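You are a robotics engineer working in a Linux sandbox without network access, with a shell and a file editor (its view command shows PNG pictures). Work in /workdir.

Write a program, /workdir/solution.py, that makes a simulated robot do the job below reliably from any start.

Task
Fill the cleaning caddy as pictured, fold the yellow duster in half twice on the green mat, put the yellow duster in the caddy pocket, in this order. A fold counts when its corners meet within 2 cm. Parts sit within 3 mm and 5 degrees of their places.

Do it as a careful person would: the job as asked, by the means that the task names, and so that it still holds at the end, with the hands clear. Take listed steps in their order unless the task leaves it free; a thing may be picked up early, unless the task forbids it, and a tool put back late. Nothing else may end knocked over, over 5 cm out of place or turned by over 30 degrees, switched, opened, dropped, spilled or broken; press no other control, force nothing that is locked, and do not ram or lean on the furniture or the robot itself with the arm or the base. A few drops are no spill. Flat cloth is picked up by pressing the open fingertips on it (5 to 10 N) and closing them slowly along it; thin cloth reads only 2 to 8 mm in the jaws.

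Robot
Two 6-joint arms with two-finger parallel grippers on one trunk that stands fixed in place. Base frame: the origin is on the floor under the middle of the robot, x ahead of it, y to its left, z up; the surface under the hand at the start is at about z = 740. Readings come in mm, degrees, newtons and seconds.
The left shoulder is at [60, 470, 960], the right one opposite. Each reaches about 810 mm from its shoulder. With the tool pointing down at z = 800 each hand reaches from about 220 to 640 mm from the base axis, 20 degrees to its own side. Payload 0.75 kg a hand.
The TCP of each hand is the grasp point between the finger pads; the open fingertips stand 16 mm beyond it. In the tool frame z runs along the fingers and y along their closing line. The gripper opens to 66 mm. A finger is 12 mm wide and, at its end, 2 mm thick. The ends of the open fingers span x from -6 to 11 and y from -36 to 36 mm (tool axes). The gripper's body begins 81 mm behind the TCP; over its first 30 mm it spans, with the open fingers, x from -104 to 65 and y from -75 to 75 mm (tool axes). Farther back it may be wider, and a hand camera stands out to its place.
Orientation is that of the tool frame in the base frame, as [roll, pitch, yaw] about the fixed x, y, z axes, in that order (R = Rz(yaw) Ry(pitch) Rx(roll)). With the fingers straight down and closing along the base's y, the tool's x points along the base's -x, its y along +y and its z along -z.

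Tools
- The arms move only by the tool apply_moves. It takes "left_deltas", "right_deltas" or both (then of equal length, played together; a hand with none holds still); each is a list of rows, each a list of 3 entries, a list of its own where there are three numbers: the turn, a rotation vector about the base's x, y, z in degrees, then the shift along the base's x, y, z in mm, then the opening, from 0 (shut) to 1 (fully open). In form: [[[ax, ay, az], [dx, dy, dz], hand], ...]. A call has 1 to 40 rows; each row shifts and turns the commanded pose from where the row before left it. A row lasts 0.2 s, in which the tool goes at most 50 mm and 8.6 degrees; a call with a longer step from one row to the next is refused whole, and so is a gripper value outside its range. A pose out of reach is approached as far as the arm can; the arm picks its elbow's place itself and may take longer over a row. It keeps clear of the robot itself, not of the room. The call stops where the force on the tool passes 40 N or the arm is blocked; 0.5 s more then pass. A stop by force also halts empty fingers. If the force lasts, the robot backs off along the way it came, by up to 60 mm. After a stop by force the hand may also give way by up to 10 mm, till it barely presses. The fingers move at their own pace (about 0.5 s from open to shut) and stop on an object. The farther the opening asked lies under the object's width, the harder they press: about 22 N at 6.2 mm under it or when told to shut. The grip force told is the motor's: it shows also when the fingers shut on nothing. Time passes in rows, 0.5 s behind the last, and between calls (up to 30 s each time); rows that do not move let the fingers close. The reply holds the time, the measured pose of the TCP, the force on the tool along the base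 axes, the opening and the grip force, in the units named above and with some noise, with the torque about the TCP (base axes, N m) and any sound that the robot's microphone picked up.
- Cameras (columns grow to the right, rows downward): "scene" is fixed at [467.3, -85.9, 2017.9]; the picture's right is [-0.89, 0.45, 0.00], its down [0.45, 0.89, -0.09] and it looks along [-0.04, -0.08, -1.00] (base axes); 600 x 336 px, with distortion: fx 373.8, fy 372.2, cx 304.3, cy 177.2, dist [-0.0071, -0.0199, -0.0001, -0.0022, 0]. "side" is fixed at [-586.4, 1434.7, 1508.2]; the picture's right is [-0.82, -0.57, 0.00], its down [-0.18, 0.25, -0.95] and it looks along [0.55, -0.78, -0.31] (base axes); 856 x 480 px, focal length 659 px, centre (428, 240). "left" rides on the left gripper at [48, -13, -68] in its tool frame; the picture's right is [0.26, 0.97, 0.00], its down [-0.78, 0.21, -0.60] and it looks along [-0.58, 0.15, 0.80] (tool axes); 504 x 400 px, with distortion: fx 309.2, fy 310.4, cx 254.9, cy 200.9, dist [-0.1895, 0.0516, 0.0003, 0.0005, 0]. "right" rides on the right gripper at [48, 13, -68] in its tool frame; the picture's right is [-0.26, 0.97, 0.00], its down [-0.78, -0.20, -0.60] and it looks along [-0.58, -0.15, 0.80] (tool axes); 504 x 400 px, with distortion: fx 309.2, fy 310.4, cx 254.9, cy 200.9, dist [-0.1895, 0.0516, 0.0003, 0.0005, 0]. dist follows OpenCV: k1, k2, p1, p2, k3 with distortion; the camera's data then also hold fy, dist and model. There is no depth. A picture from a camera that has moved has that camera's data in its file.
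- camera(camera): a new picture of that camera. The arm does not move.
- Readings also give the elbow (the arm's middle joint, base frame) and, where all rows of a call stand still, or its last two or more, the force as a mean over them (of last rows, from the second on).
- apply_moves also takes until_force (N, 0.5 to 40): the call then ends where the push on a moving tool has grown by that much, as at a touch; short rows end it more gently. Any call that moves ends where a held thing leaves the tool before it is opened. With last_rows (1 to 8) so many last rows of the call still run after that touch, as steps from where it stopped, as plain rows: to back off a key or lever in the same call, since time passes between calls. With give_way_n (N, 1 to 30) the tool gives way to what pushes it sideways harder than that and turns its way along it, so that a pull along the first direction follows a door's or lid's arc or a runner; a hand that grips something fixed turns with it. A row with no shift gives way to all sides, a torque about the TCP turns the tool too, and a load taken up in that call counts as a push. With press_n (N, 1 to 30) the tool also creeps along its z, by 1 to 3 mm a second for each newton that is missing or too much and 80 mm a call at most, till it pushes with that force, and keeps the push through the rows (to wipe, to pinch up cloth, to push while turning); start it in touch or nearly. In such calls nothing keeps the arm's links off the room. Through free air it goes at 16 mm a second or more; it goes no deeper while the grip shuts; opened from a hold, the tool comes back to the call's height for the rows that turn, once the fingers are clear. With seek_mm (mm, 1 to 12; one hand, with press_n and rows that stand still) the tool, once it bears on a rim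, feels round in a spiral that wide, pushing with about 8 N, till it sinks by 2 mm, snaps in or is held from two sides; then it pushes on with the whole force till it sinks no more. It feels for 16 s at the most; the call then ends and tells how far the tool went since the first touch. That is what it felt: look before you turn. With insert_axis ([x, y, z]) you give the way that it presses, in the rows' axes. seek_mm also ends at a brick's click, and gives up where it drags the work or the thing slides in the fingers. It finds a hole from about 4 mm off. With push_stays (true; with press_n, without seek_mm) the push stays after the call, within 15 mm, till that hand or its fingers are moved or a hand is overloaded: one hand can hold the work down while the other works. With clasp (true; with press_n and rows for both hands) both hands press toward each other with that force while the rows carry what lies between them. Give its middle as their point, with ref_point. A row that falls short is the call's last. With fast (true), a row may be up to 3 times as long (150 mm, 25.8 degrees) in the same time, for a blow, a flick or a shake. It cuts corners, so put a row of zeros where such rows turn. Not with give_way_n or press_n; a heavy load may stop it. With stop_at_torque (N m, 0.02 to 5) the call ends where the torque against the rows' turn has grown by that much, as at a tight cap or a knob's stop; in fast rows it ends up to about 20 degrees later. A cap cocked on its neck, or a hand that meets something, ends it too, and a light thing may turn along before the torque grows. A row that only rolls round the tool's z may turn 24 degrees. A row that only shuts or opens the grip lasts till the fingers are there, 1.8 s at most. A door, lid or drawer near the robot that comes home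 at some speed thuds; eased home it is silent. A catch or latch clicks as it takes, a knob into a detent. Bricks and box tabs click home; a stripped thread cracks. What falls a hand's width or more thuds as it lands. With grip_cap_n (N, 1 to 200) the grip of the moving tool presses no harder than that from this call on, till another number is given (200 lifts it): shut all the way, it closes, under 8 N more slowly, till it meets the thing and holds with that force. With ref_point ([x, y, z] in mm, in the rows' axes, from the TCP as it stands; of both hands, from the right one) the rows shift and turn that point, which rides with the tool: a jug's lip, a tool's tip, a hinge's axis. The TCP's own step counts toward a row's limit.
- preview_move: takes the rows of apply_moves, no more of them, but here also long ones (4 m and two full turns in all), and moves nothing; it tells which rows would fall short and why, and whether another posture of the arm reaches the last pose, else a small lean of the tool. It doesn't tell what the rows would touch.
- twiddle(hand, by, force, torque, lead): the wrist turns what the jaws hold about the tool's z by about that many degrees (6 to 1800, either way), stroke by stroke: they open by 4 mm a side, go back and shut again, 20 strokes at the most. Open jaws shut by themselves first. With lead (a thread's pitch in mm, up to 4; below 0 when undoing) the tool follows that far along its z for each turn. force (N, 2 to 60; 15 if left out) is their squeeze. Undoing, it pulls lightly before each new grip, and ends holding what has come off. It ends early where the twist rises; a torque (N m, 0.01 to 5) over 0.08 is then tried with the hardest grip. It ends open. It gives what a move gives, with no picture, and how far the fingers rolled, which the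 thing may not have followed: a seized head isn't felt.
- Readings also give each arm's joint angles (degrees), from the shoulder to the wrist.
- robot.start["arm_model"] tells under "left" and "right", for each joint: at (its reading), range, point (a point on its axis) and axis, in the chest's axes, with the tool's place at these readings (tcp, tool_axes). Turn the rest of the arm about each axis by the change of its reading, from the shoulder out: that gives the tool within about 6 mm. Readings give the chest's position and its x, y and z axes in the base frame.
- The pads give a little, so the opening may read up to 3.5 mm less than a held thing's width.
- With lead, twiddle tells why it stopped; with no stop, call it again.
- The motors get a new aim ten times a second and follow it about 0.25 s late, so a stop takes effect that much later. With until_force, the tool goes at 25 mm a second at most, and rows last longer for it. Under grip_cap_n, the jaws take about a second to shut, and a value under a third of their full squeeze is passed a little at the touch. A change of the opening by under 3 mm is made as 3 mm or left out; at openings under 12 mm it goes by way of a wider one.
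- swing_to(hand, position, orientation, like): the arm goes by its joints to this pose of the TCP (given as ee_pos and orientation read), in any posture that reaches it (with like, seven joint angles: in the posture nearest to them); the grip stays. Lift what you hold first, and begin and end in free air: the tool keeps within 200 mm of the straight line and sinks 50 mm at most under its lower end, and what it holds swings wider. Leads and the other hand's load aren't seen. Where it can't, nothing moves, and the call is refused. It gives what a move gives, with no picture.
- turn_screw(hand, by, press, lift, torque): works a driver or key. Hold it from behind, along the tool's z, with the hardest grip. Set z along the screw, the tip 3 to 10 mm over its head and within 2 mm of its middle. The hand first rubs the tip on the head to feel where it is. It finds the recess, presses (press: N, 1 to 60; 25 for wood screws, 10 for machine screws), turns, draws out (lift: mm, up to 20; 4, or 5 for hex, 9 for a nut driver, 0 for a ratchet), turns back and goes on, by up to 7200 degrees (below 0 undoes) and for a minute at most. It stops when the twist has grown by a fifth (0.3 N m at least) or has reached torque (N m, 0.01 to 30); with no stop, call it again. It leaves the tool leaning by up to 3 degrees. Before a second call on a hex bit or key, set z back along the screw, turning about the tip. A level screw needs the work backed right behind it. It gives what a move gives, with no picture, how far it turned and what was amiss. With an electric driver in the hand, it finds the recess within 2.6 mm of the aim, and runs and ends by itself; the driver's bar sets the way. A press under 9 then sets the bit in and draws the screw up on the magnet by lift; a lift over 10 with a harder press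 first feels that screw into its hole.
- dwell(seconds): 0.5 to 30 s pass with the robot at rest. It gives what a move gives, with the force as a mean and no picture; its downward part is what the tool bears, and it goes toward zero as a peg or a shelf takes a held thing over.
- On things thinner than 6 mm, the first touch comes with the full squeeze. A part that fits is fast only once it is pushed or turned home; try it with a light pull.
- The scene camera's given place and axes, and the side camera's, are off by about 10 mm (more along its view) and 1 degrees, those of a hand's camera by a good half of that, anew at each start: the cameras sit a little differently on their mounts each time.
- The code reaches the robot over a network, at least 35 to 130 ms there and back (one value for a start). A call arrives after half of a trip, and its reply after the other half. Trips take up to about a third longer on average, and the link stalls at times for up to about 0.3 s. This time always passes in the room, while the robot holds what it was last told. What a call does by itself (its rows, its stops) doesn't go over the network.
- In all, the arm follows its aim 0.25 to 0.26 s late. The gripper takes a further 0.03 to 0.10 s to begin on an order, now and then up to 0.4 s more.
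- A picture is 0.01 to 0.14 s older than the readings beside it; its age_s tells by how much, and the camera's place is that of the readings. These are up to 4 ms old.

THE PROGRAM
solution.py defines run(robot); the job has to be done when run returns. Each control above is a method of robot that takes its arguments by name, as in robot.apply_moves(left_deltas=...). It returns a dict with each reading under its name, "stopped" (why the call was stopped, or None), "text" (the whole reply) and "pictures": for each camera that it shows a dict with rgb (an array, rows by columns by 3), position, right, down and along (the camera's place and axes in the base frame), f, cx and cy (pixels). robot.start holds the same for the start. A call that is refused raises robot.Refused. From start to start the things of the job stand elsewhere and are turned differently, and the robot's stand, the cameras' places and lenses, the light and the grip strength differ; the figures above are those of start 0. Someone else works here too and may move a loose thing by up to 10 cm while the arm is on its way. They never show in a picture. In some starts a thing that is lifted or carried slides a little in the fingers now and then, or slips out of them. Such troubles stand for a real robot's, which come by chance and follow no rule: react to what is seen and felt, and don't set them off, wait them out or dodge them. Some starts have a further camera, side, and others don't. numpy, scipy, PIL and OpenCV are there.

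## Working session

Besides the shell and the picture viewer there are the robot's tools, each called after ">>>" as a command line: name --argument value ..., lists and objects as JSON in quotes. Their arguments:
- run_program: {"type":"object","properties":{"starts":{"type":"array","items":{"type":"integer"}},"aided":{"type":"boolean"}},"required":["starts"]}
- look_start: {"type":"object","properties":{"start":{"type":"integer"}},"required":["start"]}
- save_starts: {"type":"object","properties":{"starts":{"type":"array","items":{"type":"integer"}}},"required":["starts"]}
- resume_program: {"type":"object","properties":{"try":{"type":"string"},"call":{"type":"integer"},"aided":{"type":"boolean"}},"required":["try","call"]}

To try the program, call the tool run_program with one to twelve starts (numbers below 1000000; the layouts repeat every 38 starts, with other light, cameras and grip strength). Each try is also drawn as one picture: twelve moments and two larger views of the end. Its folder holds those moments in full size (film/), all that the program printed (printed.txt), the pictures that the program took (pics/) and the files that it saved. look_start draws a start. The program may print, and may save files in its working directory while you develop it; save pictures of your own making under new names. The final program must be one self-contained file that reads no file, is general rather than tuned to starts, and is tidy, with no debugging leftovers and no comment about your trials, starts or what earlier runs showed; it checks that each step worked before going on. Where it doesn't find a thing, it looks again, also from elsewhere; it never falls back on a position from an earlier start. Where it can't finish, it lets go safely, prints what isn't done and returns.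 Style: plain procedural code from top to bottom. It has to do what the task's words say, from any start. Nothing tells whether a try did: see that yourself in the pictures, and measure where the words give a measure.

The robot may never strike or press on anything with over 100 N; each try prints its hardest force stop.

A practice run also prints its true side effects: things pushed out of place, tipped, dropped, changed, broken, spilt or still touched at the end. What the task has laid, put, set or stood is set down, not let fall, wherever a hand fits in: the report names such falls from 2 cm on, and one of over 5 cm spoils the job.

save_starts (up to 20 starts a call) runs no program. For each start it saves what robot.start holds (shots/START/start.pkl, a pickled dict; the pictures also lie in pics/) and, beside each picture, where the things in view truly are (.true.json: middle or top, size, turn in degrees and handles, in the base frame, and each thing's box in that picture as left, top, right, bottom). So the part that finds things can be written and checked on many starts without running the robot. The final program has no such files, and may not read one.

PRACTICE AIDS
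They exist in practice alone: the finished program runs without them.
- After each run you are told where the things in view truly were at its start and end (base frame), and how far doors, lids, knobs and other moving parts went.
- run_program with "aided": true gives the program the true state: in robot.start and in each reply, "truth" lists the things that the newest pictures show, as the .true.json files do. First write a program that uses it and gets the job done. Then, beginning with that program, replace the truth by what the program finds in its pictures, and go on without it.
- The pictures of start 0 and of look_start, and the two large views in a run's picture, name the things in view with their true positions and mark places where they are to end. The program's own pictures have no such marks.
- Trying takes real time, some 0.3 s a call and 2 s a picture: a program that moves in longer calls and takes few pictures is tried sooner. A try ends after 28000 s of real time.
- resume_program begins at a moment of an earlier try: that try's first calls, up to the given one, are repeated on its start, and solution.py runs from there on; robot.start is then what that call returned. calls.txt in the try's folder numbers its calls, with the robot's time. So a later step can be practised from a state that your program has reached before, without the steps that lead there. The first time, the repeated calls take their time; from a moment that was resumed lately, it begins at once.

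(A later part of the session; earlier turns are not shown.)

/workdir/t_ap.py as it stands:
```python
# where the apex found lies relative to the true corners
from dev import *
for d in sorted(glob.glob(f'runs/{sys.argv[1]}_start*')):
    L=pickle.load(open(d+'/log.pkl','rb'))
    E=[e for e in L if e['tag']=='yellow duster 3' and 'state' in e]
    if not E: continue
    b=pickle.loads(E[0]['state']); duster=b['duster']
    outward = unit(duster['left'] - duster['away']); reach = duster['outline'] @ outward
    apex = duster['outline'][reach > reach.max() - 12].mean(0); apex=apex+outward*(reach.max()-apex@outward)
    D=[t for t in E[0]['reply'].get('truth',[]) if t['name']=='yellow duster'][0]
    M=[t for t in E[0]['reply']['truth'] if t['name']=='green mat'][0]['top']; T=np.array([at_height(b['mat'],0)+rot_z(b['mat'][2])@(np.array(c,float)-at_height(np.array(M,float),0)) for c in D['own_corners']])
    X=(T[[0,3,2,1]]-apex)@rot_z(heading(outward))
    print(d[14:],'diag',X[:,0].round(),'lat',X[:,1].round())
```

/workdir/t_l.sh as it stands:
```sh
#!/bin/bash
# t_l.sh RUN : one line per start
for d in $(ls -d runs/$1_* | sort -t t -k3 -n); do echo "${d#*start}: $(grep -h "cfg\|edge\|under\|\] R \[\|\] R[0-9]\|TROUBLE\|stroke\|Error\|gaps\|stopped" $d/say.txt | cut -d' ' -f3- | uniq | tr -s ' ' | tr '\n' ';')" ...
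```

>>> run_program --starts '[168,155,162,154,170,175,0,1,7,19,22,9]' --aided true

```text
start 168: the program ran to its end; ended at 180 s after 52 calls; force stops 0; side effects: none; picture: runs/053_start168/film.png
truly, at the start (base frame, mm): cleaning caddy middle [643.0, -500.0, 753.0], turned 93.0 degrees; contact spray can middle [596.0, 102.0, 792.0], turned -62.0 degrees; key polish bottle middle [652.0, 298.0, 788.0], turned 128.0 degrees; swab tube middle [688.0, 204.0, 782.0], turned -22.0 degrees; key brush middle [485.0, 140.0, 786.0], turned -177.0 degrees; head cleaner bottle middle [680.0, 138.0, 775.0], turned 133.0 degrees; fader grease pot middle [395.0, 326.0, 763.0], turned 31.0 degrees; dust blower middle [574.0, 210.0, 794.0], turned -172.0 degrees; cleaning cassette box middle [422.0, 219.0, 773.0], turned -88.0 degrees; screen wipes pack middle [417.0, 117.0, 770.0], turned 65.0 degrees; yellow duster middle [511.0, -136.0, 743.0], its own corners [[354.0, -2.0, 743.0], [376.0, -282.0, 744.0], [659.0, -265.0, 743.0], [637.0, 15.0, 743.0]], 100% lying open; green mat top [510.0, -135.0, 742.0], turned -90.0 degrees; caddy pocket top [716.0, -496.0, 746.0], turned 93.0 degrees; yellow patch plug middle [393.0, 584.0, 745.0], turned -177.0 degrees; yellow patch plug middle [437.0, 584.0, 745.0], turned -176.0 degrees; modular synth middle [540.0, 755.0, 772.0], turned -90.0 degrees
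truly, at the end (base frame, mm): cleaning caddy middle [643.0, -500.0, 753.0], turned 93.0 degrees; contact spray can middle [596.0, 102.0, 792.0], turned -62.0 degrees; key polish bottle middle [652.0, 298.0, 788.0], turned 128.0 degrees; swab tube middle [688.0, 204.0, 782.0], turned -22.0 degrees; key brush middle [485.0, 140.0, 786.0], turned -177.0 degrees; head cleaner bottle middle [680.0, 138.0, 775.0], turned 133.0 degrees; fader grease pot middle [395.0, 326.0, 763.0], turned 31.0 degrees; dust blower middle [574.0, 210.0, 794.0], turned -172.0 degrees; cleaning cassette box middle [422.0, 219.0, 773.0], turned -88.0 degrees; screen wipes pack middle [417.0, 117.0, 770.0], turned 65.0 degrees; yellow duster middle [729.0, -503.0, 760.0], its own corners [[789.0, -440.0, 753.0], [774.0, -430.0, 756.0], [778.0, -426.0, 754.0], [779.0, -442.0, 748.0]], 24% lying open; green mat top [510.0, -135.0, 742.0], turned -90.0 degrees; caddy pocket top [716.0, -496.0, 746.0], turned 93.0 degrees; yellow patch plug middle [393.0, 584.0, 745.0], turned -177.0 degrees; caddy leaflet middle [789.0, -143.0, 873.0], turned -89.0 degrees; yellow patch plug middle [437.0, 584.0, 745.0], turned -176.0 degrees

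start 155: the program ran to its end; ended at 152 s after 42 calls; force stops 0; side effects: none; picture: runs/053_start155/film.png
truly, at the start (base frame, mm): cleaning caddy middle [472.0, -455.0, 753.0], turned 103.0 degrees; contact spray can middle [559.0, 207.0, 792.0], turned -19.0 degrees; key polish bottle middle [347.0, 202.0, 788.0], turned 78.0 degrees; swab tube middle [651.0, 319.0, 782.0], turned 174.0 degrees; key brush middle [601.0, 141.0, 786.0], turned 38.0 degrees; head cleaner bottle middle [280.0, 218.0, 775.0], turned 117.0 degrees; fader grease pot middle [336.0, 336.0, 763.0], turned -179.0 degrees; dust blower middle [642.0, 230.0, 794.0], turned -72.0 degrees; cleaning cassette box middle [528.0, 308.0, 773.0], turned -57.0 degrees; screen wipes pack middle [411.0, 190.0, 770.0], turned -113.0 degrees; yellow duster middle [470.0, -66.0, 743.0], its own corners [[320.0, 75.0, 743.0], [328.0, -206.0, 744.0], [612.0, -202.0, 743.0], [603.0, 79.0, 743.0]], 100% lying open; green mat top [460.0, -85.0, 742.0], turned -90.0 degrees; caddy pocket top [543.0, -438.0, 746.0], turned 103.0 degrees; caddy leaflet middle [738.0, -78.0, 873.0], turned -91.0 degrees
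truly, at the end (base frame, mm): cleaning caddy middle [472.0, -455.0, 753.0], turned 103.0 degrees; contact spray can middle [559.0, 207.0, 792.0], turned -19.0 degrees; key polish bottle middle [347.0, 202.0, 788.0], turned 78.0 degrees; swab tube middle [651.0, 319.0, 782.0], turned 174.0 degrees; key brush middle [601.0, 141.0, 786.0], turned 38.0 degrees; head cleaner bottle middle [280.0, 218.0, 775.0], turned 117.0 degrees; fader grease pot middle [336.0, 336.0, 763.0], turned -179.0 degrees; dust blower middle [642.0, 230.0, 794.0], turned -72.0 degrees; cleaning cassette box middle [528.0, 308.0, 773.0], turned -57.0 degrees; screen wipes pack middle [411.0, 190.0, 770.0], turned -113.0 degrees; yellow duster middle [381.0, -127.0, 747.0], its own corners [[309.0, -81.0, 743.0], [304.0, -83.0, 753.0], [295.0, -86.0, 753.0], [305.0, -92.0, 745.0]], 28% lying open; green mat top [460.0, -85.0, 742.0], turned -90.0 degrees; caddy pocket top [543.0, -438.0, 746.0], turned 103.0 degrees; yellow patch plug middle [343.0, 634.0, 745.0], turned -177.0 degrees; yellow patch plug middle [387.0, 634.0, 745.0], turned -176.0 degrees; yellow patch lead middle [365.0, 537.0, 742.0]
Mishap: the duster's lowest layer was not caught

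start 162: the program ran to its end; ended at 151 s after 46 calls; force stops 0; side effects: none; picture: runs/053_start162/film.png
truly, at the start (base frame, mm): cleaning caddy middle [443.0, -311.0, 753.0], turned -96.0 degrees; contact spray can middle [368.0, 250.0, 792.0], turned 6.0 degrees; key polish bottle middle [639.0, 492.0, 788.0], turned -37.0 degrees; swab tube middle [292.0, 253.0, 782.0], turned 145.0 degrees; key brush middle [758.0, 355.0, 786.0], turned -107.0 degrees; head cleaner bottle middle [435.0, 260.0, 775.0], turned 7.0 degrees; fader grease pot middle [651.0, 317.0, 763.0], turned -16.0 degrees; dust blower middle [539.0, 456.0, 794.0], turned 82.0 degrees; cleaning cassette box middle [513.0, 307.0, 773.0], turned -86.0 degrees; screen wipes pack middle [394.0, 375.0, 770.0], turned -65.0 degrees; yellow duster middle [479.0, 5.0, 743.0], its own corners [[324.0, 141.0, 743.0], [342.0, -139.0, 744.0], [625.0, -126.0, 743.0], [607.0, 154.0, 743.0]], 100% lying open; green mat top [460.0, 15.0, 742.0], turned -90.0 degrees; caddy pocket top [370.0, -304.0, 746.0], turned -96.0 degrees; yellow patch plug middle [343.0, 734.0, 745.0], turned -177.0 degrees; yellow patch plug middle [387.0, 734.0, 745.0], turned -176.0 degrees; yellow patch lead middle [365.0, 637.0, 742.0]
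truly, at the end (base frame, mm): cleaning caddy middle [443.0, -311.0, 753.0], turned -96.0 degrees; contact spray can middle [368.0, 250.0, 792.0], turned 6.0 degrees; key polish bottle middle [639.0, 492.0, 788.0], turned -37.0 degrees; swab tube middle [292.0, 253.0, 782.0], turned 145.0 degrees; key brush middle [758.0, 355.0, 786.0], turned -107.0 degrees; head cleaner bottle middle [435.0, 260.0, 775.0], turned 7.0 degrees; fader grease pot middle [651.0, 317.0, 763.0], turned -16.0 degrees; dust blower middle [539.0, 456.0, 794.0], turned 82.0 degrees; cleaning cassette box middle [513.0, 307.0, 773.0], turned -86.0 degrees; screen wipes pack middle [394.0, 375.0, 770.0], turned -65.0 degrees; yellow duster middle [381.0, -79.0, 748.0], its own corners [[308.0, -41.0, 743.0], [307.0, -44.0, 753.0], [297.0, -30.0, 753.0], [304.0, -42.0, 745.0]], 28% lying open; green mat top [460.0, 15.0, 742.0], turned -90.0 degrees; caddy pocket top [370.0, -304.0, 746.0], turned -96.0 degrees; yellow patch lead middle [365.0, 637.0, 742.0]; yellow patch plug middle [343.0, 734.0, 745.0], turned -177.0 degrees; yellow patch plug middle [387.0, 734.0, 745.0], turned -176.0 degrees
Mishap: the duster's lowest layer was not caught

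start 154: the program ran to its end; ended at 169 s after 47 calls; force stops 0; side effects: none; picture: runs/053_start154/film.png
truly, at the start (base frame, mm): cleaning caddy middle [475.0, -413.0, 753.0], turned 97.0 degrees; contact spray can middle [777.0, 230.0, 792.0], turned 134.0 degrees; key polish bottle middle [531.0, 404.0, 788.0], turned -45.0 degrees; swab tube middle [747.0, 389.0, 782.0], turned 0.0 degrees; key brush middle [536.0, 268.0, 786.0], turned 174.0 degrees; head cleaner bottle middle [594.0, 229.0, 775.0], turned -6.0 degrees; fader grease pot middle [611.0, 324.0, 763.0], turned 71.0 degrees; dust blower middle [357.0, 399.0, 794.0], turned 70.0 degrees; cleaning cassette box middle [460.0, 236.0, 773.0], turned -110.0 degrees; screen wipes pack middle [439.0, 324.0, 770.0], turned 158.0 degrees; yellow duster middle [511.0, -36.0, 743.0], its own corners [[354.0, 98.0, 743.0], [376.0, -182.0, 744.0], [659.0, -165.0, 743.0], [637.0, 115.0, 743.0]], 100% lying open; green mat top [510.0, -35.0, 742.0], turned -90.0 degrees; caddy pocket top [548.0, -404.0, 746.0], turned 97.0 degrees; yellow patch plug middle [393.0, 684.0, 745.0], turned -177.0 degrees; yellow patch plug middle [437.0, 684.0, 745.0], turned -176.0 degrees; yellow patch lead middle [415.0, 587.0, 742.0]
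truly, at the end (base frame, mm): cleaning caddy middle [475.0, -413.0, 753.0], turned 97.0 degrees; contact spray can middle [777.0, 230.0, 792.0], turned 134.0 degrees; key polish bottle middle [531.0, 404.0, 788.0], turned -45.0 degrees; swab tube middle [747.0, 389.0, 782.0], turned 0.0 degrees; key brush middle [536.0, 268.0, 786.0], turned 174.0 degrees; head cleaner bottle middle [594.0, 229.0, 775.0], turned -6.0 degrees; fader grease pot middle [611.0, 324.0, 763.0], turned 71.0 degrees; dust blower middle [357.0, 399.0, 794.0], turned 70.0 degrees; cleaning cassette box middle [460.0, 236.0, 773.0], turned -110.0 degrees; screen wipes pack middle [439.0, 324.0, 770.0], turned 158.0 degrees; yellow duster middle [555.0, -402.0, 751.0], its own corners [[491.0, -339.0, 747.0], [484.0, -349.0, 761.0], [478.0, -351.0, 756.0], [482.0, -356.0, 747.0]], 28% lying open; green mat top [510.0, -35.0, 742.0], turned -90.0 degrees; caddy pocket top [548.0, -404.0, 746.0], turned 97.0 degrees; yellow patch plug middle [393.0, 684.0, 745.0], turned -177.0 degrees; yellow patch lead middle [415.0, 587.0, 742.0]; yellow patch plug middle [437.0, 684.0, 745.0], turned -176.0 degrees

start 170: the program ran to its end; ended at 171 s after 45 calls; force stops 0; side effects: none; picture: runs/053_start170/film.png
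truly, at the start (base frame, mm): cleaning caddy middle [494.0, -403.0, 754.0], turned -173.0 degrees; contact spray can middle [699.0, 207.0, 792.0], turned -84.0 degrees; key polish bottle middle [694.0, 271.0, 788.0], turned -34.0 degrees; swab tube middle [631.0, 362.0, 782.0], turned -159.0 degrees; key brush middle [514.0, 349.0, 786.0], turned -107.0 degrees; head cleaner bottle middle [459.0, 350.0, 775.0], turned -42.0 degrees; fader grease pot middle [371.0, 222.0, 763.0], turned 136.0 degrees; dust blower middle [486.0, 217.0, 794.0], turned -28.0 degrees; cleaning cassette box middle [312.0, 327.0, 773.0], turned -48.0 degrees; screen wipes pack middle [600.0, 292.0, 770.0], turned 99.0 degrees; yellow duster middle [461.0, -36.0, 743.0], its own corners [[304.0, 98.0, 743.0], [326.0, -182.0, 744.0], [609.0, -165.0, 743.0], [587.0, 115.0, 743.0]], 100% lying open; green mat top [460.0, -35.0, 742.0], turned -90.0 degrees; caddy pocket top [485.0, -330.0, 747.0], turned -173.0 degrees; caddy leaflet middle [745.0, -44.0, 873.0], turned -91.0 degrees; orange patch lead middle [455.0, 512.0, 742.0]; purple patch lead middle [545.0, 512.0, 742.0]
truly, at the end (base frame, mm): cleaning caddy middle [494.0, -403.0, 754.0], turned -173.0 degrees; contact spray can middle [699.0, 207.0, 792.0], turned -84.0 degrees; key polish bottle middle [694.0, 271.0, 788.0], turned -34.0 degrees; swab tube middle [631.0, 362.0, 782.0], turned -159.0 degrees; key brush middle [514.0, 349.0, 786.0], turned -107.0 degrees; head cleaner bottle middle [459.0, 350.0, 775.0], turned -42.0 degrees; fader grease pot middle [371.0, 222.0, 763.0], turned 136.0 degrees; dust blower middle [486.0, 217.0, 794.0], turned -28.0 degrees; cleaning cassette box middle [312.0, 327.0, 773.0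], turned -48.0 degrees; screen wipes pack middle [600.0, 292.0, 770.0], turned 99.0 degrees; yellow duster middle [496.0, -319.0, 753.0], its own corners [[423.0, -265.0, 749.0], [422.0, -271.0, 762.0], [414.0, -271.0, 759.0], [420.0, -273.0, 749.0]], 28% lying open; green mat top [460.0, -35.0, 742.0], turned -90.0 degrees; caddy pocket top [485.0, -330.0, 747.0], turned -173.0 degrees; yellow patch plug middle [343.0, 684.0, 745.0], turned -177.0 degrees; yellow patch lead middle [365.0, 587.0, 742.0]; yellow patch plug middle [387.0, 684.0, 745.0], turned -176.0 degrees

start 175: the program ran to its end; ended at 166 s after 47 calls; force stops 0; side effects: none; picture: runs/053_start175/film.png
truly, at the start (base frame, mm): cleaning caddy middle [445.0, -397.0, 753.0], turned -88.0 degrees; contact spray can middle [428.0, 225.0, 792.0], turned -55.0 degrees; key polish bottle middle [324.0, 210.0, 788.0], turned 58.0 degrees; swab tube middle [487.0, 259.0, 782.0], turned 95.0 degrees; key brush middle [703.0, 208.0, 786.0], turned 179.0 degrees; head cleaner bottle middle [582.0, 425.0, 775.0], turned -60.0 degrees; fader grease pot middle [584.0, 343.0, 763.0], turned -160.0 degrees; dust blower middle [583.0, 219.0, 794.0], turned -102.0 degrees; cleaning cassette box middle [376.0, 317.0, 773.0], turned -55.0 degrees; screen wipes pack middle [254.0, 311.0, 770.0], turned -109.0 degrees; yellow duster middle [406.0, -12.0, 743.0], its own corners [[254.0, 127.0, 743.0], [266.0, -154.0, 744.0], [550.0, -146.0, 743.0], [537.0, 135.0, 743.0]], 100% lying open; green mat top [410.0, -35.0, 742.0], turned -90.0 degrees; caddy pocket top [371.0, -400.0, 746.0], turned -88.0 degrees; caddy leaflet middle [694.0, -47.0, 873.0], turned -91.0 degrees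; orange patch lead middle [405.0, 512.0, 742.0]
truly, at the end (base frame, mm): cleaning caddy middle [445.0, -397.0, 753.0], turned -88.0 degrees; contact spray can middle [428.0, 225.0, 792.0], turned -55.0 degrees; key polish bottle middle [324.0, 210.0, 788.0], turned 58.0 degrees; swab tube middle [487.0, 259.0, 782.0], turned 95.0 degrees; key brush middle [703.0, 208.0, 786.0], turned 179.0 degrees; head cleaner bottle middle [582.0, 425.0, 775.0], turned -60.0 degrees; fader grease pot middle [584.0, 343.0, 763.0], turned -160.0 degrees; dust blower middle [583.0, 219.0, 794.0], turned -102.0 degrees; cleaning cassette box middle [376.0, 317.0, 773.0], turned -55.0 degrees; screen wipes pack middle [254.0, 311.0, 770.0], turned -109.0 degrees; yellow duster middle [385.0, -393.0, 752.0], its own corners [[315.0, -332.0, 747.0], [312.0, -341.0, 757.0], [307.0, -342.0, 755.0], [311.0, -343.0, 751.0]], 28% lying open; green mat top [410.0, -35.0, 742.0], turned -90.0 degrees; caddy pocket top [371.0, -400.0, 746.0], turned -88.0 degrees; yellow patch lead middle [315.0, 587.0, 742.0]; orange patch plug middle [383.0, 609.0, 745.0], turned -177.0 degrees; orange patch lead middle [405.0, 512.0, 742.0]

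start 0: the program ran to its end; ended at 172 s after 50 calls; force stops 0; side effects: none; picture: runs/053_start0/film.png
truly, at the start (base frame, mm): cleaning caddy middle [496.0, -529.0, 753.0], turned -92.0 degrees; contact spray can middle [306.0, 272.0, 792.0], turned -56.0 degrees; key polish bottle middle [548.0, 134.0, 788.0], turned 142.0 degrees; swab tube middle [579.0, 216.0, 782.0], turned -48.0 degrees; key brush middle [475.0, 73.0, 786.0], turned -59.0 degrees; head cleaner bottle middle [617.0, 140.0, 775.0], turned -5.0 degrees; fader grease pot middle [309.0, 60.0, 763.0], turned -157.0 degrees; dust blower middle [489.0, 254.0, 794.0], turned -165.0 degrees; cleaning cassette box middle [459.0, 160.0, 773.0], turned -109.0 degrees; screen wipes pack middle [415.0, 66.0, 770.0], turned -98.0 degrees; yellow duster middle [414.0, -217.0, 743.0], its own corners [[252.0, -90.0, 743.0], [285.0, -369.0, 744.0], [567.0, -340.0, 743.0], [534.0, -61.0, 743.0]], 100% lying open; green mat top [410.0, -185.0, 742.0], turned -90.0 degrees; caddy pocket top [423.0, -527.0, 746.0], turned -92.0 degrees; modular synth middle [440.0, 705.0, 772.0], turned -90.0 degrees; yellow patch plug middle [337.0, 534.0, 745.0], turned -176.0 degrees; yellow patch plug middle [293.0, 534.0, 745.0], turned -177.0 degrees
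truly, at the end (base frame, mm): cleaning caddy middle [496.0, -529.0, 753.0], turned -92.0 degrees; contact spray can middle [306.0, 272.0, 792.0], turned -56.0 degrees; key polish bottle middle [548.0, 134.0, 788.0], turned 142.0 degrees; swab tube middle [579.0, 216.0, 782.0], turned -48.0 degrees; key brush middle [475.0, 73.0, 786.0], turned -59.0 degrees; head cleaner bottle middle [617.0, 140.0, 775.0], turned -5.0 degrees; fader grease pot middle [309.0, 60.0, 763.0], turned -157.0 degrees; dust blower middle [489.0, 254.0, 794.0], turned -165.0 degrees; cleaning cassette box middle [459.0, 160.0, 773.0], turned -109.0 degrees; screen wipes pack middle [413.0, 67.0, 770.0], turned -99.0 degrees; yellow duster middle [435.0, -517.0, 751.0], its own corners [[369.0, -453.0, 747.0], [366.0, -465.0, 762.0], [360.0, -467.0, 761.0], [367.0, -471.0, 747.0]], 28% lying open; green mat top [410.0, -185.0, 742.0], turned -90.0 degrees; caddy pocket top [423.0, -527.0, 746.0], turned -92.0 degrees; yellow patch plug middle [293.0, 534.0, 745.0], turned -177.0 degrees; yellow patch plug middle [337.0, 534.0, 745.0], turned -176.0 degrees; modular synth middle [440.0, 705.0, 772.0], turned -90.0 degrees

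start 1: the program ran to its end; ended at 173 s after 49 calls; force stops 0; side effects: none; picture: runs/053_start1/film.png
truly, at the start (base frame, mm): cleaning caddy middle [454.0, -427.0, 753.0], turned 91.0 degrees; contact spray can middle [535.0, 214.0, 792.0], turned -46.0 degrees; key polish bottle middle [466.0, 107.0, 788.0], turned 100.0 degrees; swab tube middle [693.0, 181.0, 782.0], turned 66.0 degrees; key brush middle [515.0, 309.0, 786.0], turned 68.0 degrees; head cleaner bottle middle [622.0, 248.0, 775.0], turned 74.0 degrees; fader grease pot middle [319.0, 132.0, 763.0], turned -145.0 degrees; dust blower middle [622.0, 160.0, 794.0], turned 43.0 degrees; cleaning cassette box middle [337.0, 254.0, 773.0], turned -65.0 degrees; screen wipes pack middle [390.0, 117.0, 770.0], turned 102.0 degrees; yellow duster middle [461.0, -136.0, 743.0], its own corners [[304.0, -2.0, 743.0], [326.0, -282.0, 744.0], [609.0, -265.0, 743.0], [587.0, 15.0, 743.0]], 100% lying open; green mat top [460.0, -135.0, 742.0], turned -90.0 degrees; caddy pocket top [527.0, -427.0, 746.0], turned 91.0 degrees; yellow patch plug middle [387.0, 584.0, 745.0], turned -176.0 degrees; yellow patch plug middle [343.0, 584.0, 745.0], turned -177.0 degrees; modular synth middle [490.0, 755.0, 772.0], turned -90.0 degrees
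truly, at the end (base frame, mm): cleaning caddy middle [454.0, -427.0, 753.0], turned 91.0 degrees; contact spray can middle [535.0, 214.0, 792.0], turned -46.0 degrees; key polish bottle middle [466.0, 107.0, 788.0], turned 100.0 degrees; swab tube middle [693.0, 181.0, 782.0], turned 66.0 degrees; key brush middle [515.0, 309.0, 786.0], turned 68.0 degrees; head cleaner bottle middle [622.0, 248.0, 775.0], turned 74.0 degrees; fader grease pot middle [319.0, 132.0, 763.0], turned -145.0 degrees; dust blower middle [622.0, 160.0, 794.0], turned 43.0 degrees; cleaning cassette box middle [337.0, 254.0, 773.0], turned -65.0 degrees; screen wipes pack middle [390.0, 117.0, 770.0], turned 102.0 degrees; yellow duster middle [539.0, -431.0, 754.0], its own corners [[470.0, -378.0, 748.0], [466.0, -382.0, 763.0], [460.0, -385.0, 759.0], [471.0, -395.0, 747.0]], 27% lying open; green mat top [460.0, -135.0, 742.0], turned -90.0 degrees; caddy pocket top [527.0, -427.0, 746.0], turned 91.0 degrees; yellow patch plug middle [343.0, 584.0, 745.0], turned -177.0 degrees; yellow patch plug middle [387.0, 584.0, 745.0], turned -176.0 degrees; yellow patch lead middle [365.0, 487.0, 742.0]

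start 7: the program ran to its end; ended at 154 s after 48 calls; force stops 0; side effects: none; picture: runs/053_start7/film.png
truly, at the start (base frame, mm): cleaning caddy middle [473.0, -357.0, 753.0], turned -84.0 degrees; contact spray can middle [543.0, 362.0, 792.0], turned 81.0 degrees; key polish bottle middle [475.0, 301.0, 788.0], turned -53.0 degrees; swab tube middle [368.0, 369.0, 782.0], turned -47.0 degrees; key brush middle [684.0, 293.0, 786.0], turned 179.0 degrees; head cleaner bottle middle [593.0, 316.0, 775.0], turned 91.0 degrees; fader grease pot middle [294.0, 228.0, 763.0], turned -141.0 degrees; dust blower middle [317.0, 438.0, 794.0], turned -31.0 degrees; cleaning cassette box middle [452.0, 413.0, 773.0], turned -81.0 degrees; screen wipes pack middle [392.0, 285.0, 770.0], turned 8.0 degrees; yellow duster middle [481.0, 5.0, 743.0], its own corners [[325.0, 140.0, 743.0], [345.0, -140.0, 744.0], [628.0, -125.0, 743.0], [608.0, 155.0, 743.0]], 100% lying open; green mat top [460.0, 15.0, 742.0], turned -90.0 degrees; caddy pocket top [400.0, -365.0, 746.0], turned -84.0 degrees
truly, at the end (base frame, mm): cleaning caddy middle [473.0, -357.0, 753.0], turned -84.0 degrees; contact spray can middle [543.0, 362.0, 792.0], turned 81.0 degrees; key polish bottle middle [475.0, 301.0, 788.0], turned -53.0 degrees; swab tube middle [368.0, 369.0, 782.0], turned -47.0 degrees; key brush middle [684.0, 293.0, 786.0], turned 179.0 degrees; head cleaner bottle middle [593.0, 316.0, 775.0], turned 91.0 degrees; fader grease pot middle [294.0, 228.0, 763.0], turned -141.0 degrees; dust blower middle [317.0, 438.0, 794.0], turned -31.0 degrees; cleaning cassette box middle [452.0, 413.0, 773.0], turned -81.0 degrees; screen wipes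 pack middle [392.0, 285.0, 770.0], turned 8.0 degrees; yellow duster middle [384.0, -76.0, 747.0], its own corners [[309.0, -40.0, 743.0], [304.0, -36.0, 751.0], [299.0, -36.0, 749.0], [304.0, -42.0, 744.0]], 28% lying open; green mat top [460.0, 15.0, 742.0], turned -90.0 degrees; caddy pocket top [400.0, -365.0, 746.0], turned -84.0 degrees; yellow patch lead middle [365.0, 637.0, 742.0]; yellow patch plug middle [343.0, 734.0, 745.0], turned -177.0 degrees; yellow patch plug middle [387.0, 734.0, 745.0], turned -176.0 degrees
Mishap: the duster's lowest layer was not caught

start 19: the program ran to its end; ended at 151 s after 45 calls; force stops 0; side effects: none; picture: runs/053_start19/film.png
truly, at the start (base frame, mm): cleaning caddy middle [528.0, -528.0, 753.0], turned -82.0 degrees; contact spray can middle [281.0, 149.0, 792.0], turned 72.0 degrees; key polish bottle middle [514.0, 255.0, 788.0], turned 165.0 degrees; swab tube middle [446.0, 125.0, 782.0], turned 69.0 degrees; key brush middle [517.0, 108.0, 786.0], turned 135.0 degrees; head cleaner bottle middle [569.0, 129.0, 775.0], turned 9.0 degrees; fader grease pot middle [626.0, 246.0, 763.0], turned -4.0 degrees; dust blower middle [378.0, 120.0, 794.0], turned -99.0 degrees; cleaning cassette box middle [456.0, 211.0, 773.0], turned -86.0 degrees; screen wipes pack middle [404.0, 190.0, 770.0], turned -125.0 degrees; yellow duster middle [454.0, -145.0, 743.0], its own corners [[304.0, -3.0, 743.0], [311.0, -284.0, 744.0], [595.0, -282.0, 743.0], [588.0, -1.0, 743.0]], 100% lying open; green mat top [460.0, -135.0, 742.0], turned -90.0 degrees; caddy pocket top [455.0, -538.0, 746.0], turned -82.0 degrees; yellow patch plug middle [387.0, 584.0, 745.0], turned -176.0 degrees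; yellow patch plug middle [343.0, 584.0, 745.0], turned -177.0 degrees; modular synth middle [490.0, 755.0, 772.0], turned -90.0 degrees
truly, at the end (base frame, mm): cleaning caddy middle [528.0, -528.0, 753.0], turned -82.0 degrees; contact spray can middle [281.0, 149.0, 792.0], turned 72.0 degrees; key polish bottle middle [514.0, 255.0, 788.0], turned 165.0 degrees; swab tube middle [446.0, 125.0, 782.0], turned 69.0 degrees; key brush middle [517.0, 108.0, 786.0], turned 135.0 degrees; head cleaner bottle middle [569.0, 129.0, 775.0], turned 9.0 degrees; fader grease pot middle [626.0, 246.0, 763.0], turned -4.0 degrees; dust blower middle [378.0, 120.0, 794.0], turned -99.0 degrees; cleaning cassette box middle [456.0, 211.0, 773.0], turned -86.0 degrees; screen wipes pack middle [404.0, 190.0, 770.0], turned -125.0 degrees; yellow duster middle [387.0, -130.0, 748.0], its own corners [[313.0, -86.0, 743.0], [307.0, -95.0, 761.0], [300.0, -97.0, 761.0], [309.0, -101.0, 748.0]], 28% lying open; green mat top [460.0, -135.0, 742.0], turned -90.0 degrees; caddy pocket top [455.0, -538.0, 746.0], turned -82.0 degrees; yellow patch plug middle [343.0, 584.0, 745.0], turned -177.0 degrees; yellow patch plug middle [387.0, 584.0, 745.0], turned -176.0 degrees; yellow patch lead middle [365.0, 487.0, 742.0]
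Mishap: the duster's lowest layer was not caught

start 22: the program ran to its end; ended at 171 s after 43 calls; force stops 0; side effects: none; picture: runs/053_start22/film.png
truly, at the start (base frame, mm): cleaning caddy middle [495.0, -355.0, 753.0], turned -76.0 degrees; contact spray can middle [596.0, 337.0, 792.0], turned 48.0 degrees; key polish bottle middle [492.0, 408.0, 788.0], turned -14.0 degrees; swab tube middle [599.0, 433.0, 782.0], turned 35.0 degrees; key brush middle [703.0, 279.0, 786.0], turned 42.0 degrees; head cleaner bottle middle [428.0, 326.0, 775.0], turned -176.0 degrees; fader grease pot middle [308.0, 259.0, 763.0], turned -23.0 degrees; dust blower middle [685.0, 468.0, 794.0], turned 156.0 degrees; cleaning cassette box middle [297.0, 394.0, 773.0], turned -74.0 degrees; screen wipes pack middle [517.0, 243.0, 770.0], turned -168.0 degrees; yellow duster middle [448.0, 44.0, 743.0], its own corners [[297.0, 185.0, 743.0], [307.0, -96.0, 744.0], [590.0, -92.0, 743.0], [581.0, 189.0, 743.0]], 100% lying open; green mat top [460.0, 15.0, 742.0], turned -90.0 degrees; caddy pocket top [423.0, -374.0, 746.0], turned -76.0 degrees; yellow patch plug middle [343.0, 734.0, 745.0], turned -177.0 degrees; yellow patch plug middle [387.0, 734.0, 745.0], turned -176.0 degrees; yellow patch lead middle [365.0, 637.0, 742.0]
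truly, at the end (base frame, mm): cleaning caddy middle [495.0, -355.0, 753.0], turned -76.0 degrees; contact spray can middle [596.0, 337.0, 792.0], turned 48.0 degrees; key polish bottle middle [492.0, 408.0, 788.0], turned -14.0 degrees; swab tube middle [599.0, 433.0, 782.0], turned 35.0 degrees; key brush middle [703.0, 279.0, 786.0], turned 42.0 degrees; head cleaner bottle middle [428.0, 326.0, 775.0], turned -176.0 degrees; fader grease pot middle [308.0, 259.0, 763.0], turned -23.0 degrees; dust blower middle [685.0, 468.0, 794.0], turned 156.0 degrees; cleaning cassette box middle [297.0, 394.0, 773.0], turned -74.0 degrees; screen wipes pack middle [517.0, 243.0, 770.0], turned -168.0 degrees; yellow duster middle [439.0, -367.0, 753.0], its own corners [[366.0, -317.0, 748.0], [358.0, -330.0, 761.0], [354.0, -330.0, 759.0], [363.0, -337.0, 747.0]], 27% lying open; green mat top [460.0, 15.0, 742.0], turned -90.0 degrees; caddy pocket top [423.0, -374.0, 746.0], turned -76.0 degrees; yellow patch lead middle [365.0, 637.0, 742.0]; yellow patch plug middle [343.0, 734.0, 745.0], turned -177.0 degrees; yellow patch plug middle [387.0, 734.0, 745.0], turned -176.0 degrees

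start 9: the program ran to its end; ended at 171 s after 48 calls; force stops 0; side effects: none; picture: runs/053_start9/film.png
truly, at the start (base frame, mm): cleaning caddy middle [548.0, -442.0, 753.0], turned 100.0 degrees; contact spray can middle [321.0, 179.0, 792.0], turned 97.0 degrees; key polish bottle middle [556.0, 334.0, 788.0], turned 69.0 degrees; swab tube middle [721.0, 346.0, 782.0], turned -73.0 degrees; key brush middle [720.0, 283.0, 786.0], turned -155.0 degrees; head cleaner bottle middle [601.0, 258.0, 775.0], turned 149.0 degrees; fader grease pot middle [306.0, 303.0, 763.0], turned 7.0 degrees; dust blower middle [519.0, 171.0, 794.0], turned -111.0 degrees; cleaning cassette box middle [453.0, 266.0, 773.0], turned -44.0 degrees; screen wipes pack middle [298.0, 122.0, 771.0], turned -138.0 degrees; yellow duster middle [438.0, -76.0, 743.0], its own corners [[281.0, 58.0, 743.0], [303.0, -223.0, 744.0], [587.0, -204.0, 743.0], [564.0, 76.0, 743.0]], 100% lying open; green mat top [460.0, -85.0, 742.0], turned -90.0 degrees; caddy pocket top [621.0, -429.0, 746.0], turned 100.0 degrees; yellow patch plug middle [343.0, 634.0, 745.0], turned -177.0 degrees; yellow patch plug middle [387.0, 634.0, 745.0], turned -176.0 degrees; modular synth middle [490.0, 805.0, 772.0], turned -90.0 degrees
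truly, at the end (base frame, mm): cleaning caddy middle [548.0, -442.0, 753.0], turned 100.0 degrees; contact spray can middle [321.0, 179.0, 792.0], turned 97.0 degrees; key polish bottle middle [556.0, 334.0, 788.0], turned 69.0 degrees; swab tube middle [721.0, 346.0, 782.0], turned -73.0 degrees; key brush middle [720.0, 283.0, 786.0], turned -155.0 degrees; head cleaner bottle middle [601.0, 258.0, 775.0], turned 149.0 degrees; fader grease pot middle [306.0, 303.0, 763.0], turned 7.0 degrees; dust blower middle [519.0, 171.0, 794.0], turned -111.0 degrees; cleaning cassette box middle [453.0, 266.0, 773.0], turned -44.0 degrees; screen wipes pack middle [298.0, 122.0, 771.0], turned -138.0 degrees; yellow duster middle [626.0, -430.0, 752.0], its own corners [[554.0, -376.0, 747.0], [548.0, -385.0, 762.0], [544.0, -388.0, 756.0], [557.0, -395.0, 747.0]], 27% lying open; green mat top [460.0, -85.0, 742.0], turned -90.0 degrees; caddy pocket top [621.0, -429.0, 746.0], turned 100.0 degrees; yellow patch plug middle [343.0, 634.0, 745.0], turned -177.0 degrees; yellow patch plug middle [387.0, 634.0, 745.0], turned -176.0 degrees; yellow patch lead middle [365.0, 537.0, 742.0]
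```

```bash
cd /workdir; ./t_l.sh 053 | sed 's/gaps [0-9.]* [0-9.]*;R1/R1/; s/stopped in row[^;]*;/;/g; s/under [0-9]* [0-9]* //g; s/pinch stopped ; the commanded pose is now the measured one;//g' | cut -c1-300; python3 t_ap.py 053
```

```text
7: cfg 0;R1 [ 2 -3] [-6 -4];edge 3.5;gaps 4.6 3.1;R [3 8 2] [1 5 2] z749 max 10;gaps 4.4;[ 1. 96. 75. 80.];TROUBLE the duster's lowest layer was not caught;
168: cfg 0;R1 [ 3 -2] [-6 -2];edge 4.0;gaps 3.1 3.1;R [ 6 10 2] [ 0 1 -1] z749 max 11;gaps 3.6;[ 76. 102. 94. 76.];R3 [-1 15 12] [-10 -9 -13] z756 max 18;
170: cfg 0;R1 [ 4 -3] [-6 -2];edge 2.0;gaps 4.6 2.0;R [ 3 12 4] [-7 -9 -9] z750 max 15;gaps 4.5;[ 81. 100. 95. 77.];R3 [ 5 10 2] [-7 -4 -6] z762 max 15;
19: cfg 1;R1 [ 8 -2] [-1 -1];edge -4.5;gaps 3.1 2.2;R [ 9 14 9] [-13 -6 -8] z749 max 16;gaps 4.0;[ 1. 99. 93. 78.];TROUBLE the duster's lowest layer was not caught;
155: cfg 1;R1 [ 5 -2] [-6 -2];edge -0.5;gaps 5.0 5.3;R [ 5 12 3] [-7 -4 -4] z749 max 13;gaps 4.6;[ 3. 101. 93. 82.];TROUBLE the duster's lowest layer was not caught;
175: cfg 1;R1 [ 2 -4] [-4 -4];edge 0.5;gaps 5.9 2.0;R [2 9 3] [-2 -2 -4] z749 max 10;gaps 5.0;[ 77. 101. 94. 85.];R3 [6 9 4] [-10 -9 -8] z757 max 15;
0: cfg 2;R1 [ 5 -3] [-2 -2];edge -0.5;gaps 6.5 1.9;R [ 9 12 5] [-7 -9 -9] z750 max 15;gaps 4.9;[ 80. 100. 95. 74.];R3 [ 4 11 5] [-18 -13 -11] z762 max 22;
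22: cfg 2;R1 [ 3 -3] [-7 -3];edge 2.5;gaps 3.2 4.5;R [ 8 11 4] [-4 1 -4] z749 max 12;gaps 5.0;[ 80. 103. 95. 77.];R3 [ 9 16 12] [-18 -8 -10] z761 max 21;
162: cfg 2;R1 [ 3 -2] [-7 -3];edge 2.5;gaps 2.8 3.6;R [3 9 6] [-1 6 -1] z749 max 11;gaps 3.2;[ 1. 99. 95. 82.];TROUBLE the duster's lowest layer was not caught;
1: cfg 3;R1 [ 6 -3] [-5 -2];edge 1.0;gaps 3.4 3.4;R [ 9 13 5] [-7 -4 -7] z749 max 14;gaps 4.8;[ 75. 102. 78. 73.];R3 [ 3 11 5] [-17 -5 -3] z763 max 21;
9: cfg 3;R1 [ 3 -3] [-5 -2];edge 0.5;gaps 3.2 1.9;R [ 3 10 3] [-1 1 -1] z749 max 11;gaps 4.8;[ 73. 103. 79. 74.];R3 [ 2 13 8] [-19 -9 -7] z762 max 20;
154: cfg 3;R1 [ 4 -2] [-6 -2];edge 1.5;gaps 4.6 2.0;R [ 6 13 4] [-6 -5 -7] z749 max 14;gaps 4.4;[ 77. 102. 80. 75.];R3 [11 15 8] [-16 -10 -9] z761 max 20;
0 diag [ 1.  3.  3. -2.] lat [-11.   1.   4.  -1.]
1 diag [-2. -1.  4. -3.] lat [-11.  -0.   1.  -2.]
154 diag [-2. -2.  4. -4.] lat [-11.  -3.   1.  -3.]
155 diag [-1. -3.  4. -2.] lat [-10.  -1.   1.  -5.]
162 diag [-6. -5.  4. -3.] lat [-2.  1. -0.  3.]
168 diag [-5. -0.  3. -4.] lat [-8. -4. -2. -5.]
170 diag [ 1. -3.  3. -3.] lat [-10.  -3.   5.  -1.]
175 diag [-1. -1.  4. -2.] lat [-7. -4.  1. -2.]
19 diag [-1. -3.  5. -1.] lat [-12.   3.   2.   0.]
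22 diag [-3. -1.  5. -3.] lat [-9. -1. -2. -4.]
7 diag [-4. -2.  5. -2.] lat [-3. -2. -1. -3.]
9 diag [-3. -2.  4. -2.] lat [-7. -4. -1. -4.]
```

```bash
cd /workdir && for i in $(seq 14 31); do echo "e$i: $(wc -l < e$i.py) $(grep -h '"""\|^#' e$i.py | head -3 | cut -c1-160 | tr '\n' '|')"; done; for d in runs/03[0-9]_* runs/04[0-5]_*; do echo ${d%%_*}; done | uniq | while read r; do f=$(ls -d ${r}_* | head -1); echo "$r $(tail -25 $f/solution.py | grep -h 'CFG\[' | head -2 | cut -c1-200)"; done
```

```text
e14: 49 
e15: 46 
e16: 39 
e17: 5 
e18: 6 
e19: 5 
e20: 15 
e21: 34 
e22: 64 
e23: 14 
e24: 13 
e25: 35 
e26: 67 
e27:  
e28:  
e29:  
e30: 16 
e31: 14 
runs/030 
runs/031 
runs/032 
runs/033 
runs/034 
runs/035 
runs/036 
runs/037 
runs/038     say('cfg', CFG['side'], CFG['h'])
runs/039     say('cfg', CFG['bite'], CFG['h'])
runs/040 
runs/041 
runs/042     say('cfg', CFG['drag'], CFG['push'], CFG['sweep'])
runs/043 
runs/044 
runs/045     say('cfg', *VARIANTS[k % 3].values(), CFG['lean2'])bash: e27.py: No such file or directory
grep: e27.py: No such file or directory
bash: e28.py: No such file or directory
grep: e28.py: No such file or directory
bash: e29.py: No such file or directory
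grep: e29.py: No such file or directory
```

```bash
cd /workdir && for r in 035 036 037 038 039 040 041 042 043 044; do echo "== $r $(ls -d runs/${r}_* | wc -l)"; f=$(ls -d runs/${r}_* | head -1); sed -n '/^def experiment/,$p' $f/solution.py | head -12 | cut -c1-170; done 2>/dev/null | head -130
```

```text
== 035 12
def experiment(bot):
    k = STARTS.index(START)
    CFG.update(RELEASES[k % 4], lean=(4, 5, 6)[k % 3])
    say('cfg', *CFG.values())
    get_bearings(bot)
    for name in PARTS:
        if not stow(bot, name):
            print('FAILED', name)
            empty_hands(bot)
    print('duster', tidy_duster(bot), 'calls', bot['robot'].n)
== 036 12
def experiment(bot):
    k = STARTS.index(START)
    LIMIT[0] = 750
    CFG.update(RELEASES[k % 3], lean=5)
    say('cfg', *CFG.values())
    quick_bearings(bot)
    for name in PARTS:
        if name in ('fader grease pot', 'screen wipes pack', 'cleaning cassette box') or START == 14 and 'spray' in name:
            stow(bot, name)
    if tidy_duster(bot):
        for inset in (40, 22):
            pat(bot, inset)
== 037 12
def experiment(bot):
    k = STARTS.index(START)
    LIMIT[0] = 600
    V = VARIANTS[k % 4]
    say('cfg', *V.values())
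    quick_bearings(bot)
    TAG[0] = 'yellow duster 1'
    fold_once(bot, see_duster(bot))
    TAG[0] = 'yellow duster 2'
    fold_again(bot, see_duster(bot))
    TAG[0] = 'yellow duster 3'
    for real in (0, 0, 1):
== 038 12
def experiment(bot):
    k = STARTS.index(START)
    LIMIT[0] = 300
    CFG.update(VARIANTS[k % 3], lean=5)
    say('cfg', CFG['side'], CFG['h'])
    quick_bearings(bot)
    if tidy_duster(bot):
        pocket = bot['caddy'][0] + bot['caddy'][1] @ POCKET
        inspect(bot, 'right', pocket + 70 * bot['laid'][1], facing('right', pocket), 150, obstacles(bot))
== 039 12
def experiment(bot):
    k = STARTS.index(START)
    LIMIT[0] = 230
    CFG.update(VARIANTS[k % 6], lean=5, drift=7, tries=3)
    say('cfg', CFG['bite'], CFG['h'])
    quick_bearings(bot)
    tidy_duster(bot)
    look(bot, 'scene')
    say('R', corner_report(bot))
    TAG[0] = 'close'
    close_ups(bot)
== 040 12
def experiment(bot):
    global PRESS
    k = STARTS.index(START)
    LIMIT[0] = 400
    quick_bearings(bot)
    TAG[0] = 'yellow duster 1'
    fold_once(bot, see_duster(bot))
    duster = see_duster(bot)
    TAG[0] = 'yellow duster x'
    lip = edge_point(duster['outline'], duster['corners'][:2].mean(0), duster['away'], 5)
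    across = heading(duster['left'])
    tilt = None
== 041 12
def experiment(bot):
    k = STARTS.index(START)
    LIMIT[0] = 300
    CFG.update(inset=22, tries=3)
    quick_bearings(bot)
    tidy_duster(bot)
    is_in_pocket(bot, see_duster(bot))
    say('R', corner_report(bot))
== 042 12
def experiment(bot):
    k = STARTS.index(START)
    LIMIT[0] = 300
    CFG.update(VARIANTS[k % 4], tries=3, sweep=(5, 8, 11)[k % 3])
    say('cfg', CFG['drag'], CFG['push'], CFG['sweep'])
    quick_bearings(bot)
    tidy_duster(bot)
    is_in_pocket(bot, see_duster(bot))
    say('R', corner_report(bot))
== 043 12
def experiment(bot):
    k = STARTS.index(START)
    LIMIT[0] = 600
    V = VARIANTS[k % 4]
    say('cfg', *V.values())
    quick_bearings(bot)
    TAG[0] = 'yellow duster 1'
    fold_once(bot, see_duster(bot))
    TAG[0] = 'yellow duster 2'
    fold_again(bot, see_duster(bot))
    TAG[0] = 'yellow duster 3'
    for real in (0, 1):
== 044 12
def experiment(bot):
    k = STARTS.index(START)
    LIMIT[0] = 300
    CFG.update(VARIANTS[k % 3], tries=3)
    say('cfg', *VARIANTS[k % 3].values())
    quick_bearings(bot)
    tidy_duster(bot)
    is_in_pocket(bot, see_duster(bot))
    say('R', corner_report(bot))
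```

```bash
cd /workdir && for r in 037 043; do echo "== $r"; f=$(ls -d runs/${r}_* | head -1); n=$(grep -n "^def quick_bearings" $f/solution.py | cut -d: -f1); sed -n '/^def fold_report/,$p' $f/solution.py | tail -n +7 | grep -v '^$' | cut -c1-190 | head -80;  for d in runs/${r}_*; do echo "${d#*start}: $(grep -h "cfg\|\] R \|\] R[0-9]\|TROUBLE\|Error\|held\|carried\|laid" $d/say.txt | cut -d' ' -f3- | uniq | tr -s ' ' | tr '\n' ';')"; done | sort -t' ' -k3 | cut -c1-330; done
```

```text
== 037
20: cfg 36 10 -150;R [ 0 -4 4] [-3 8 5] z749 max 12;R [ 3 -4 1] [-16 15 9] z749 max 31;R [6 4 3] [-38 -8 3] z748 max 42;R [14 12 8] [-52 -12 0] z753 max 54;
13: cfg 36 10 -150;R [-1 -4 5] [-8 6 4] z749 max 14;R [0 2 6] [-28 -10 -1] z748 max 28;R [ 9 12 8] [-57 -37 -4] z748 max 57;R [-3 18 4] [-73 -48 -2] z750 max 74;
2: cfg 36 10 -150;R [-2 -6 3] [-7 3 4] z749 max 12;R [ 3 -3 4] [-5 8 10] z750 max 16;R [6 1 3] [-24 -8 4] z750 max 29;R [9 3 5] [-39 -11 9] z755 max 48;
22: cfg 46 10 -118;R [ -9 -18 1] [ 1 14 8] z747 max 23;R [ -6 -17 -1] [-32 -4 2] z748 max 34;R [ -3 -16 -1] [-22 19 17] z749 max 43;R [ -4 -15 0] [-22 17 8] z753 max 41;
1: cfg 46 10 -118;R [ 1 -6 4] [-15 6 3] z748 max 22;R [11 8 7] [-42 -22 22] z749 max 64;R [14 14 4] [-32 -19 32] z750 max 65;R [13 21 1] [-59 -50 37] z773 max 99;
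15: cfg 46 10 -118;R [-1 -5 2] [-7 5 7] z749 max 15;R [-3 -6 -4] [-8 4 9] z750 max 17;R [8 4 0] [-21 -4 11] z750 max 34;R [12 9 3] [-31 -9 10] z756 max 42;
7: cfg 46 10 -150;R [-12 -17 2] [-8 16 4] z746 max 24;R [ -8 -12 3] [-38 -14 4] z745 max 43;R [ -4 -11 2] [-39 -10 8] z745 max 48;R [ 2 -9 3] [-42 -4 10] z750 max 51;
16: cfg 46 10 -150;R [-12 -21 0] [-6 16 3] z746 max 26;R [ -8 -14 1] [-12 5 4] z748 max 18;R [ 1 -8 2] [-38 -8 8] z747 max 45;R [ 8 -5 6] [-48 -21 1] z750 max 49;
4: cfg 46 10 -150;R [-3 -6 5] [-7 4 4] z749 max 13;R [ 6 -1 3] [-3 6 8] z750 max 12;R [13 8 4] [-22 -9 6] z750 max 29;R [17 20 6] [-73 -57 -2] z763 max 76;
0: cfg 58 8 -150;R [ 4 -3 6] [-8 5 3] z749 max 15;R [22 16 17] [-34 -18 -4] z752 max 41;R [32 19 14] [-49 -18 6] z752 max 59;R [33 26 16] [-43 -9 20] z756 max 65;
9: cfg 58 8 -150;R [-1 -4 5] [-7 8 5] z749 max 16;R [15 6 9] [-12 14 20] z750 max 32;R [22 10 7] [-24 3 16] z750 max 42;R [30 13 6] [-29 -1 17] z754 max 52;
19: cfg 58 8 -150;R [-1 -6 2] [-11 5 4] z749 max 16;R [5 4 2] [-24 -5 11] z749 max 35;R [11 7 7] [-44 -15 4] z750 max 48;R [16 10 7] [-50 -19 7] z754 max 58;
== 043
def plan_edge(bot, held, outward, gap, pocket, headings, V):
    across, best = heading(outward), (np.inf, None)
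    L = 141 - V['bite'] / 2
    lifted = held - outward * 60 + (L + 35) * UP
    lifting = [(held + outward * gap / 2, across, 0, 0), (held - outward * 15 + 60 * UP, across, 0, 30), (lifted, across, 0, 30)]
    end = 72 - V['bite'] / 2
    for askew in (0, -8, 8):
        for towards in headings:
            towards = towards + askew
            swing, along = wrap(towards - across), rot_z(towards)[:, 0]
            laying = [(pocket + along * (end - back) + up * UP, across + swing, lean, 35) for back, up, lean in
                      ((L + 22, L + 60, 10), (L + 22, L + 12, 15), (L + 12, L - 12, 15), (.8 * L, .76 * L, 15), (.37 * L, .43 * L, 20), (12, 16, 25), (0, 13, 25))]
            carrying = [(over_parts(bot, lifted + (laying[0][0] - lifted) * share), across + swing * share, 0, 35)
                        for share in (.2, .4, .6, .8)]
            cost, plan = plan_stations(bot, {'right': lifting + carrying + laying}, gap)
            best = min(best, (cost + abs(swing) / 90, plan), key=lambda option: option[0])
        if best[1]:
            return best[1]
    raise Trouble('the pocket is out of reach')
def edge_report(bot, outward):
    T = true_corners(bot)
    D = (T[[0, 3, 2]] - T[1]) @ rot_z(heading(outward))
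    return '%s %s z%.0f max %.0f' % (D[:, 0].round().astype(int), D[:, 1].round().astype(int), T[:, 2].max(), max(norm(a - b) for a in T for b in T))
def by_edge(bot, duster, real, V):
    outward = duster['away']
    say('E', edge_report(bot, outward))
    held, gap = at_height(edge_point(duster['outline'], duster['corners'][2:].mean(0), -outward, V['bite']), MAT_TOP + 3), V['bite'] + V['out']
    if real:
        target, headings = bot['caddy'][0] + bot['caddy'][1] @ POCKET, heading(bot['caddy'][1][:, 0]) + np.array([0, 90, 180, 270])
    else:
        target, headings = at_height(duster['corners'].mean(0), MAT_TOP), [15]
    plan = plan_edge(bot, held, outward, gap, target, headings, V)
    say('plan3', plan['right'][-1, 3:].round())
    pinch(bot, plan, gap, np.r_[-outward * gap / 2 * V['mode'], 0, 0, 0, 0])
    lead(bot, plan, slice(8), 10)
    T = true_corners(bot)
    say('hang', ((T[[0, 3, 2, 1]] - tip_of(bot, 'right')) @ rot_z(plan['right'][7, 3])).round().astype(int).tolist(), bot['right']['gap'])
    look(bot, 'scene')
    lead(bot, plan, slice(7, None), 7)
    release(bot, ['right'], rot_z(plan['right'][-1, 3])[:, 0])
    inspect(bot, 'right', target, facing('right', target), 230, obstacles(bot))
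    say('E', edge_report(bot, rot_z(plan['right'][-1, 3])[:, 0]))
    say('at', ((true_corners(bot).mean(0) - target) @ rot_z(plan['right'][-1, 3])).round())
def experiment(bot):
    k = STARTS.index(START)
    LIMIT[0] = 600
    V = VARIANTS[k % 4]
    say('cfg', *V.values())
    quick_bearings(bot)
    TAG[0] = 'yellow duster 1'
    fold_once(bot, see_duster(bot))
    TAG[0] = 'yellow duster 2'
    fold_again(bot, see_duster(bot))
    TAG[0] = 'yellow duster 3'
    for real in (0, 1):
        duster = see_duster(bot)
        by_edge(bot, duster, real, V)
22: cfg 16 12 1;R1 [ 8 -5] [ 4 -5];
15: cfg 16 12 1;R1 [ 9 -3] [ 3 -3];
1: cfg 16 12 1;R1 [12 -2] [ 1 -3];
13: cfg 20 20 0;R1 [ 6 -2] [-1 -3];
2: cfg 20 20 0;R1 [ 8 -3] [-1 -2];
20: cfg 20 20 0;R1 [ 9 -3] [ 3 -3];
4: cfg 26 12 1;R1 [ 7 -4] [ 3 -3];
7: cfg 26 12 1;R1 [ 8 -4] [ 3 -3];
16: cfg 26 12 1;R1 [12 -2] [-2 -1];
0: cfg 38 10 1;R1 [ 7 -2] [ 0 -2];
9: cfg 38 10 1;R1 [ 7 -2] [-3 -2];
19: cfg 38 10 1;R1 [13 -2] [ 3 -1];
```

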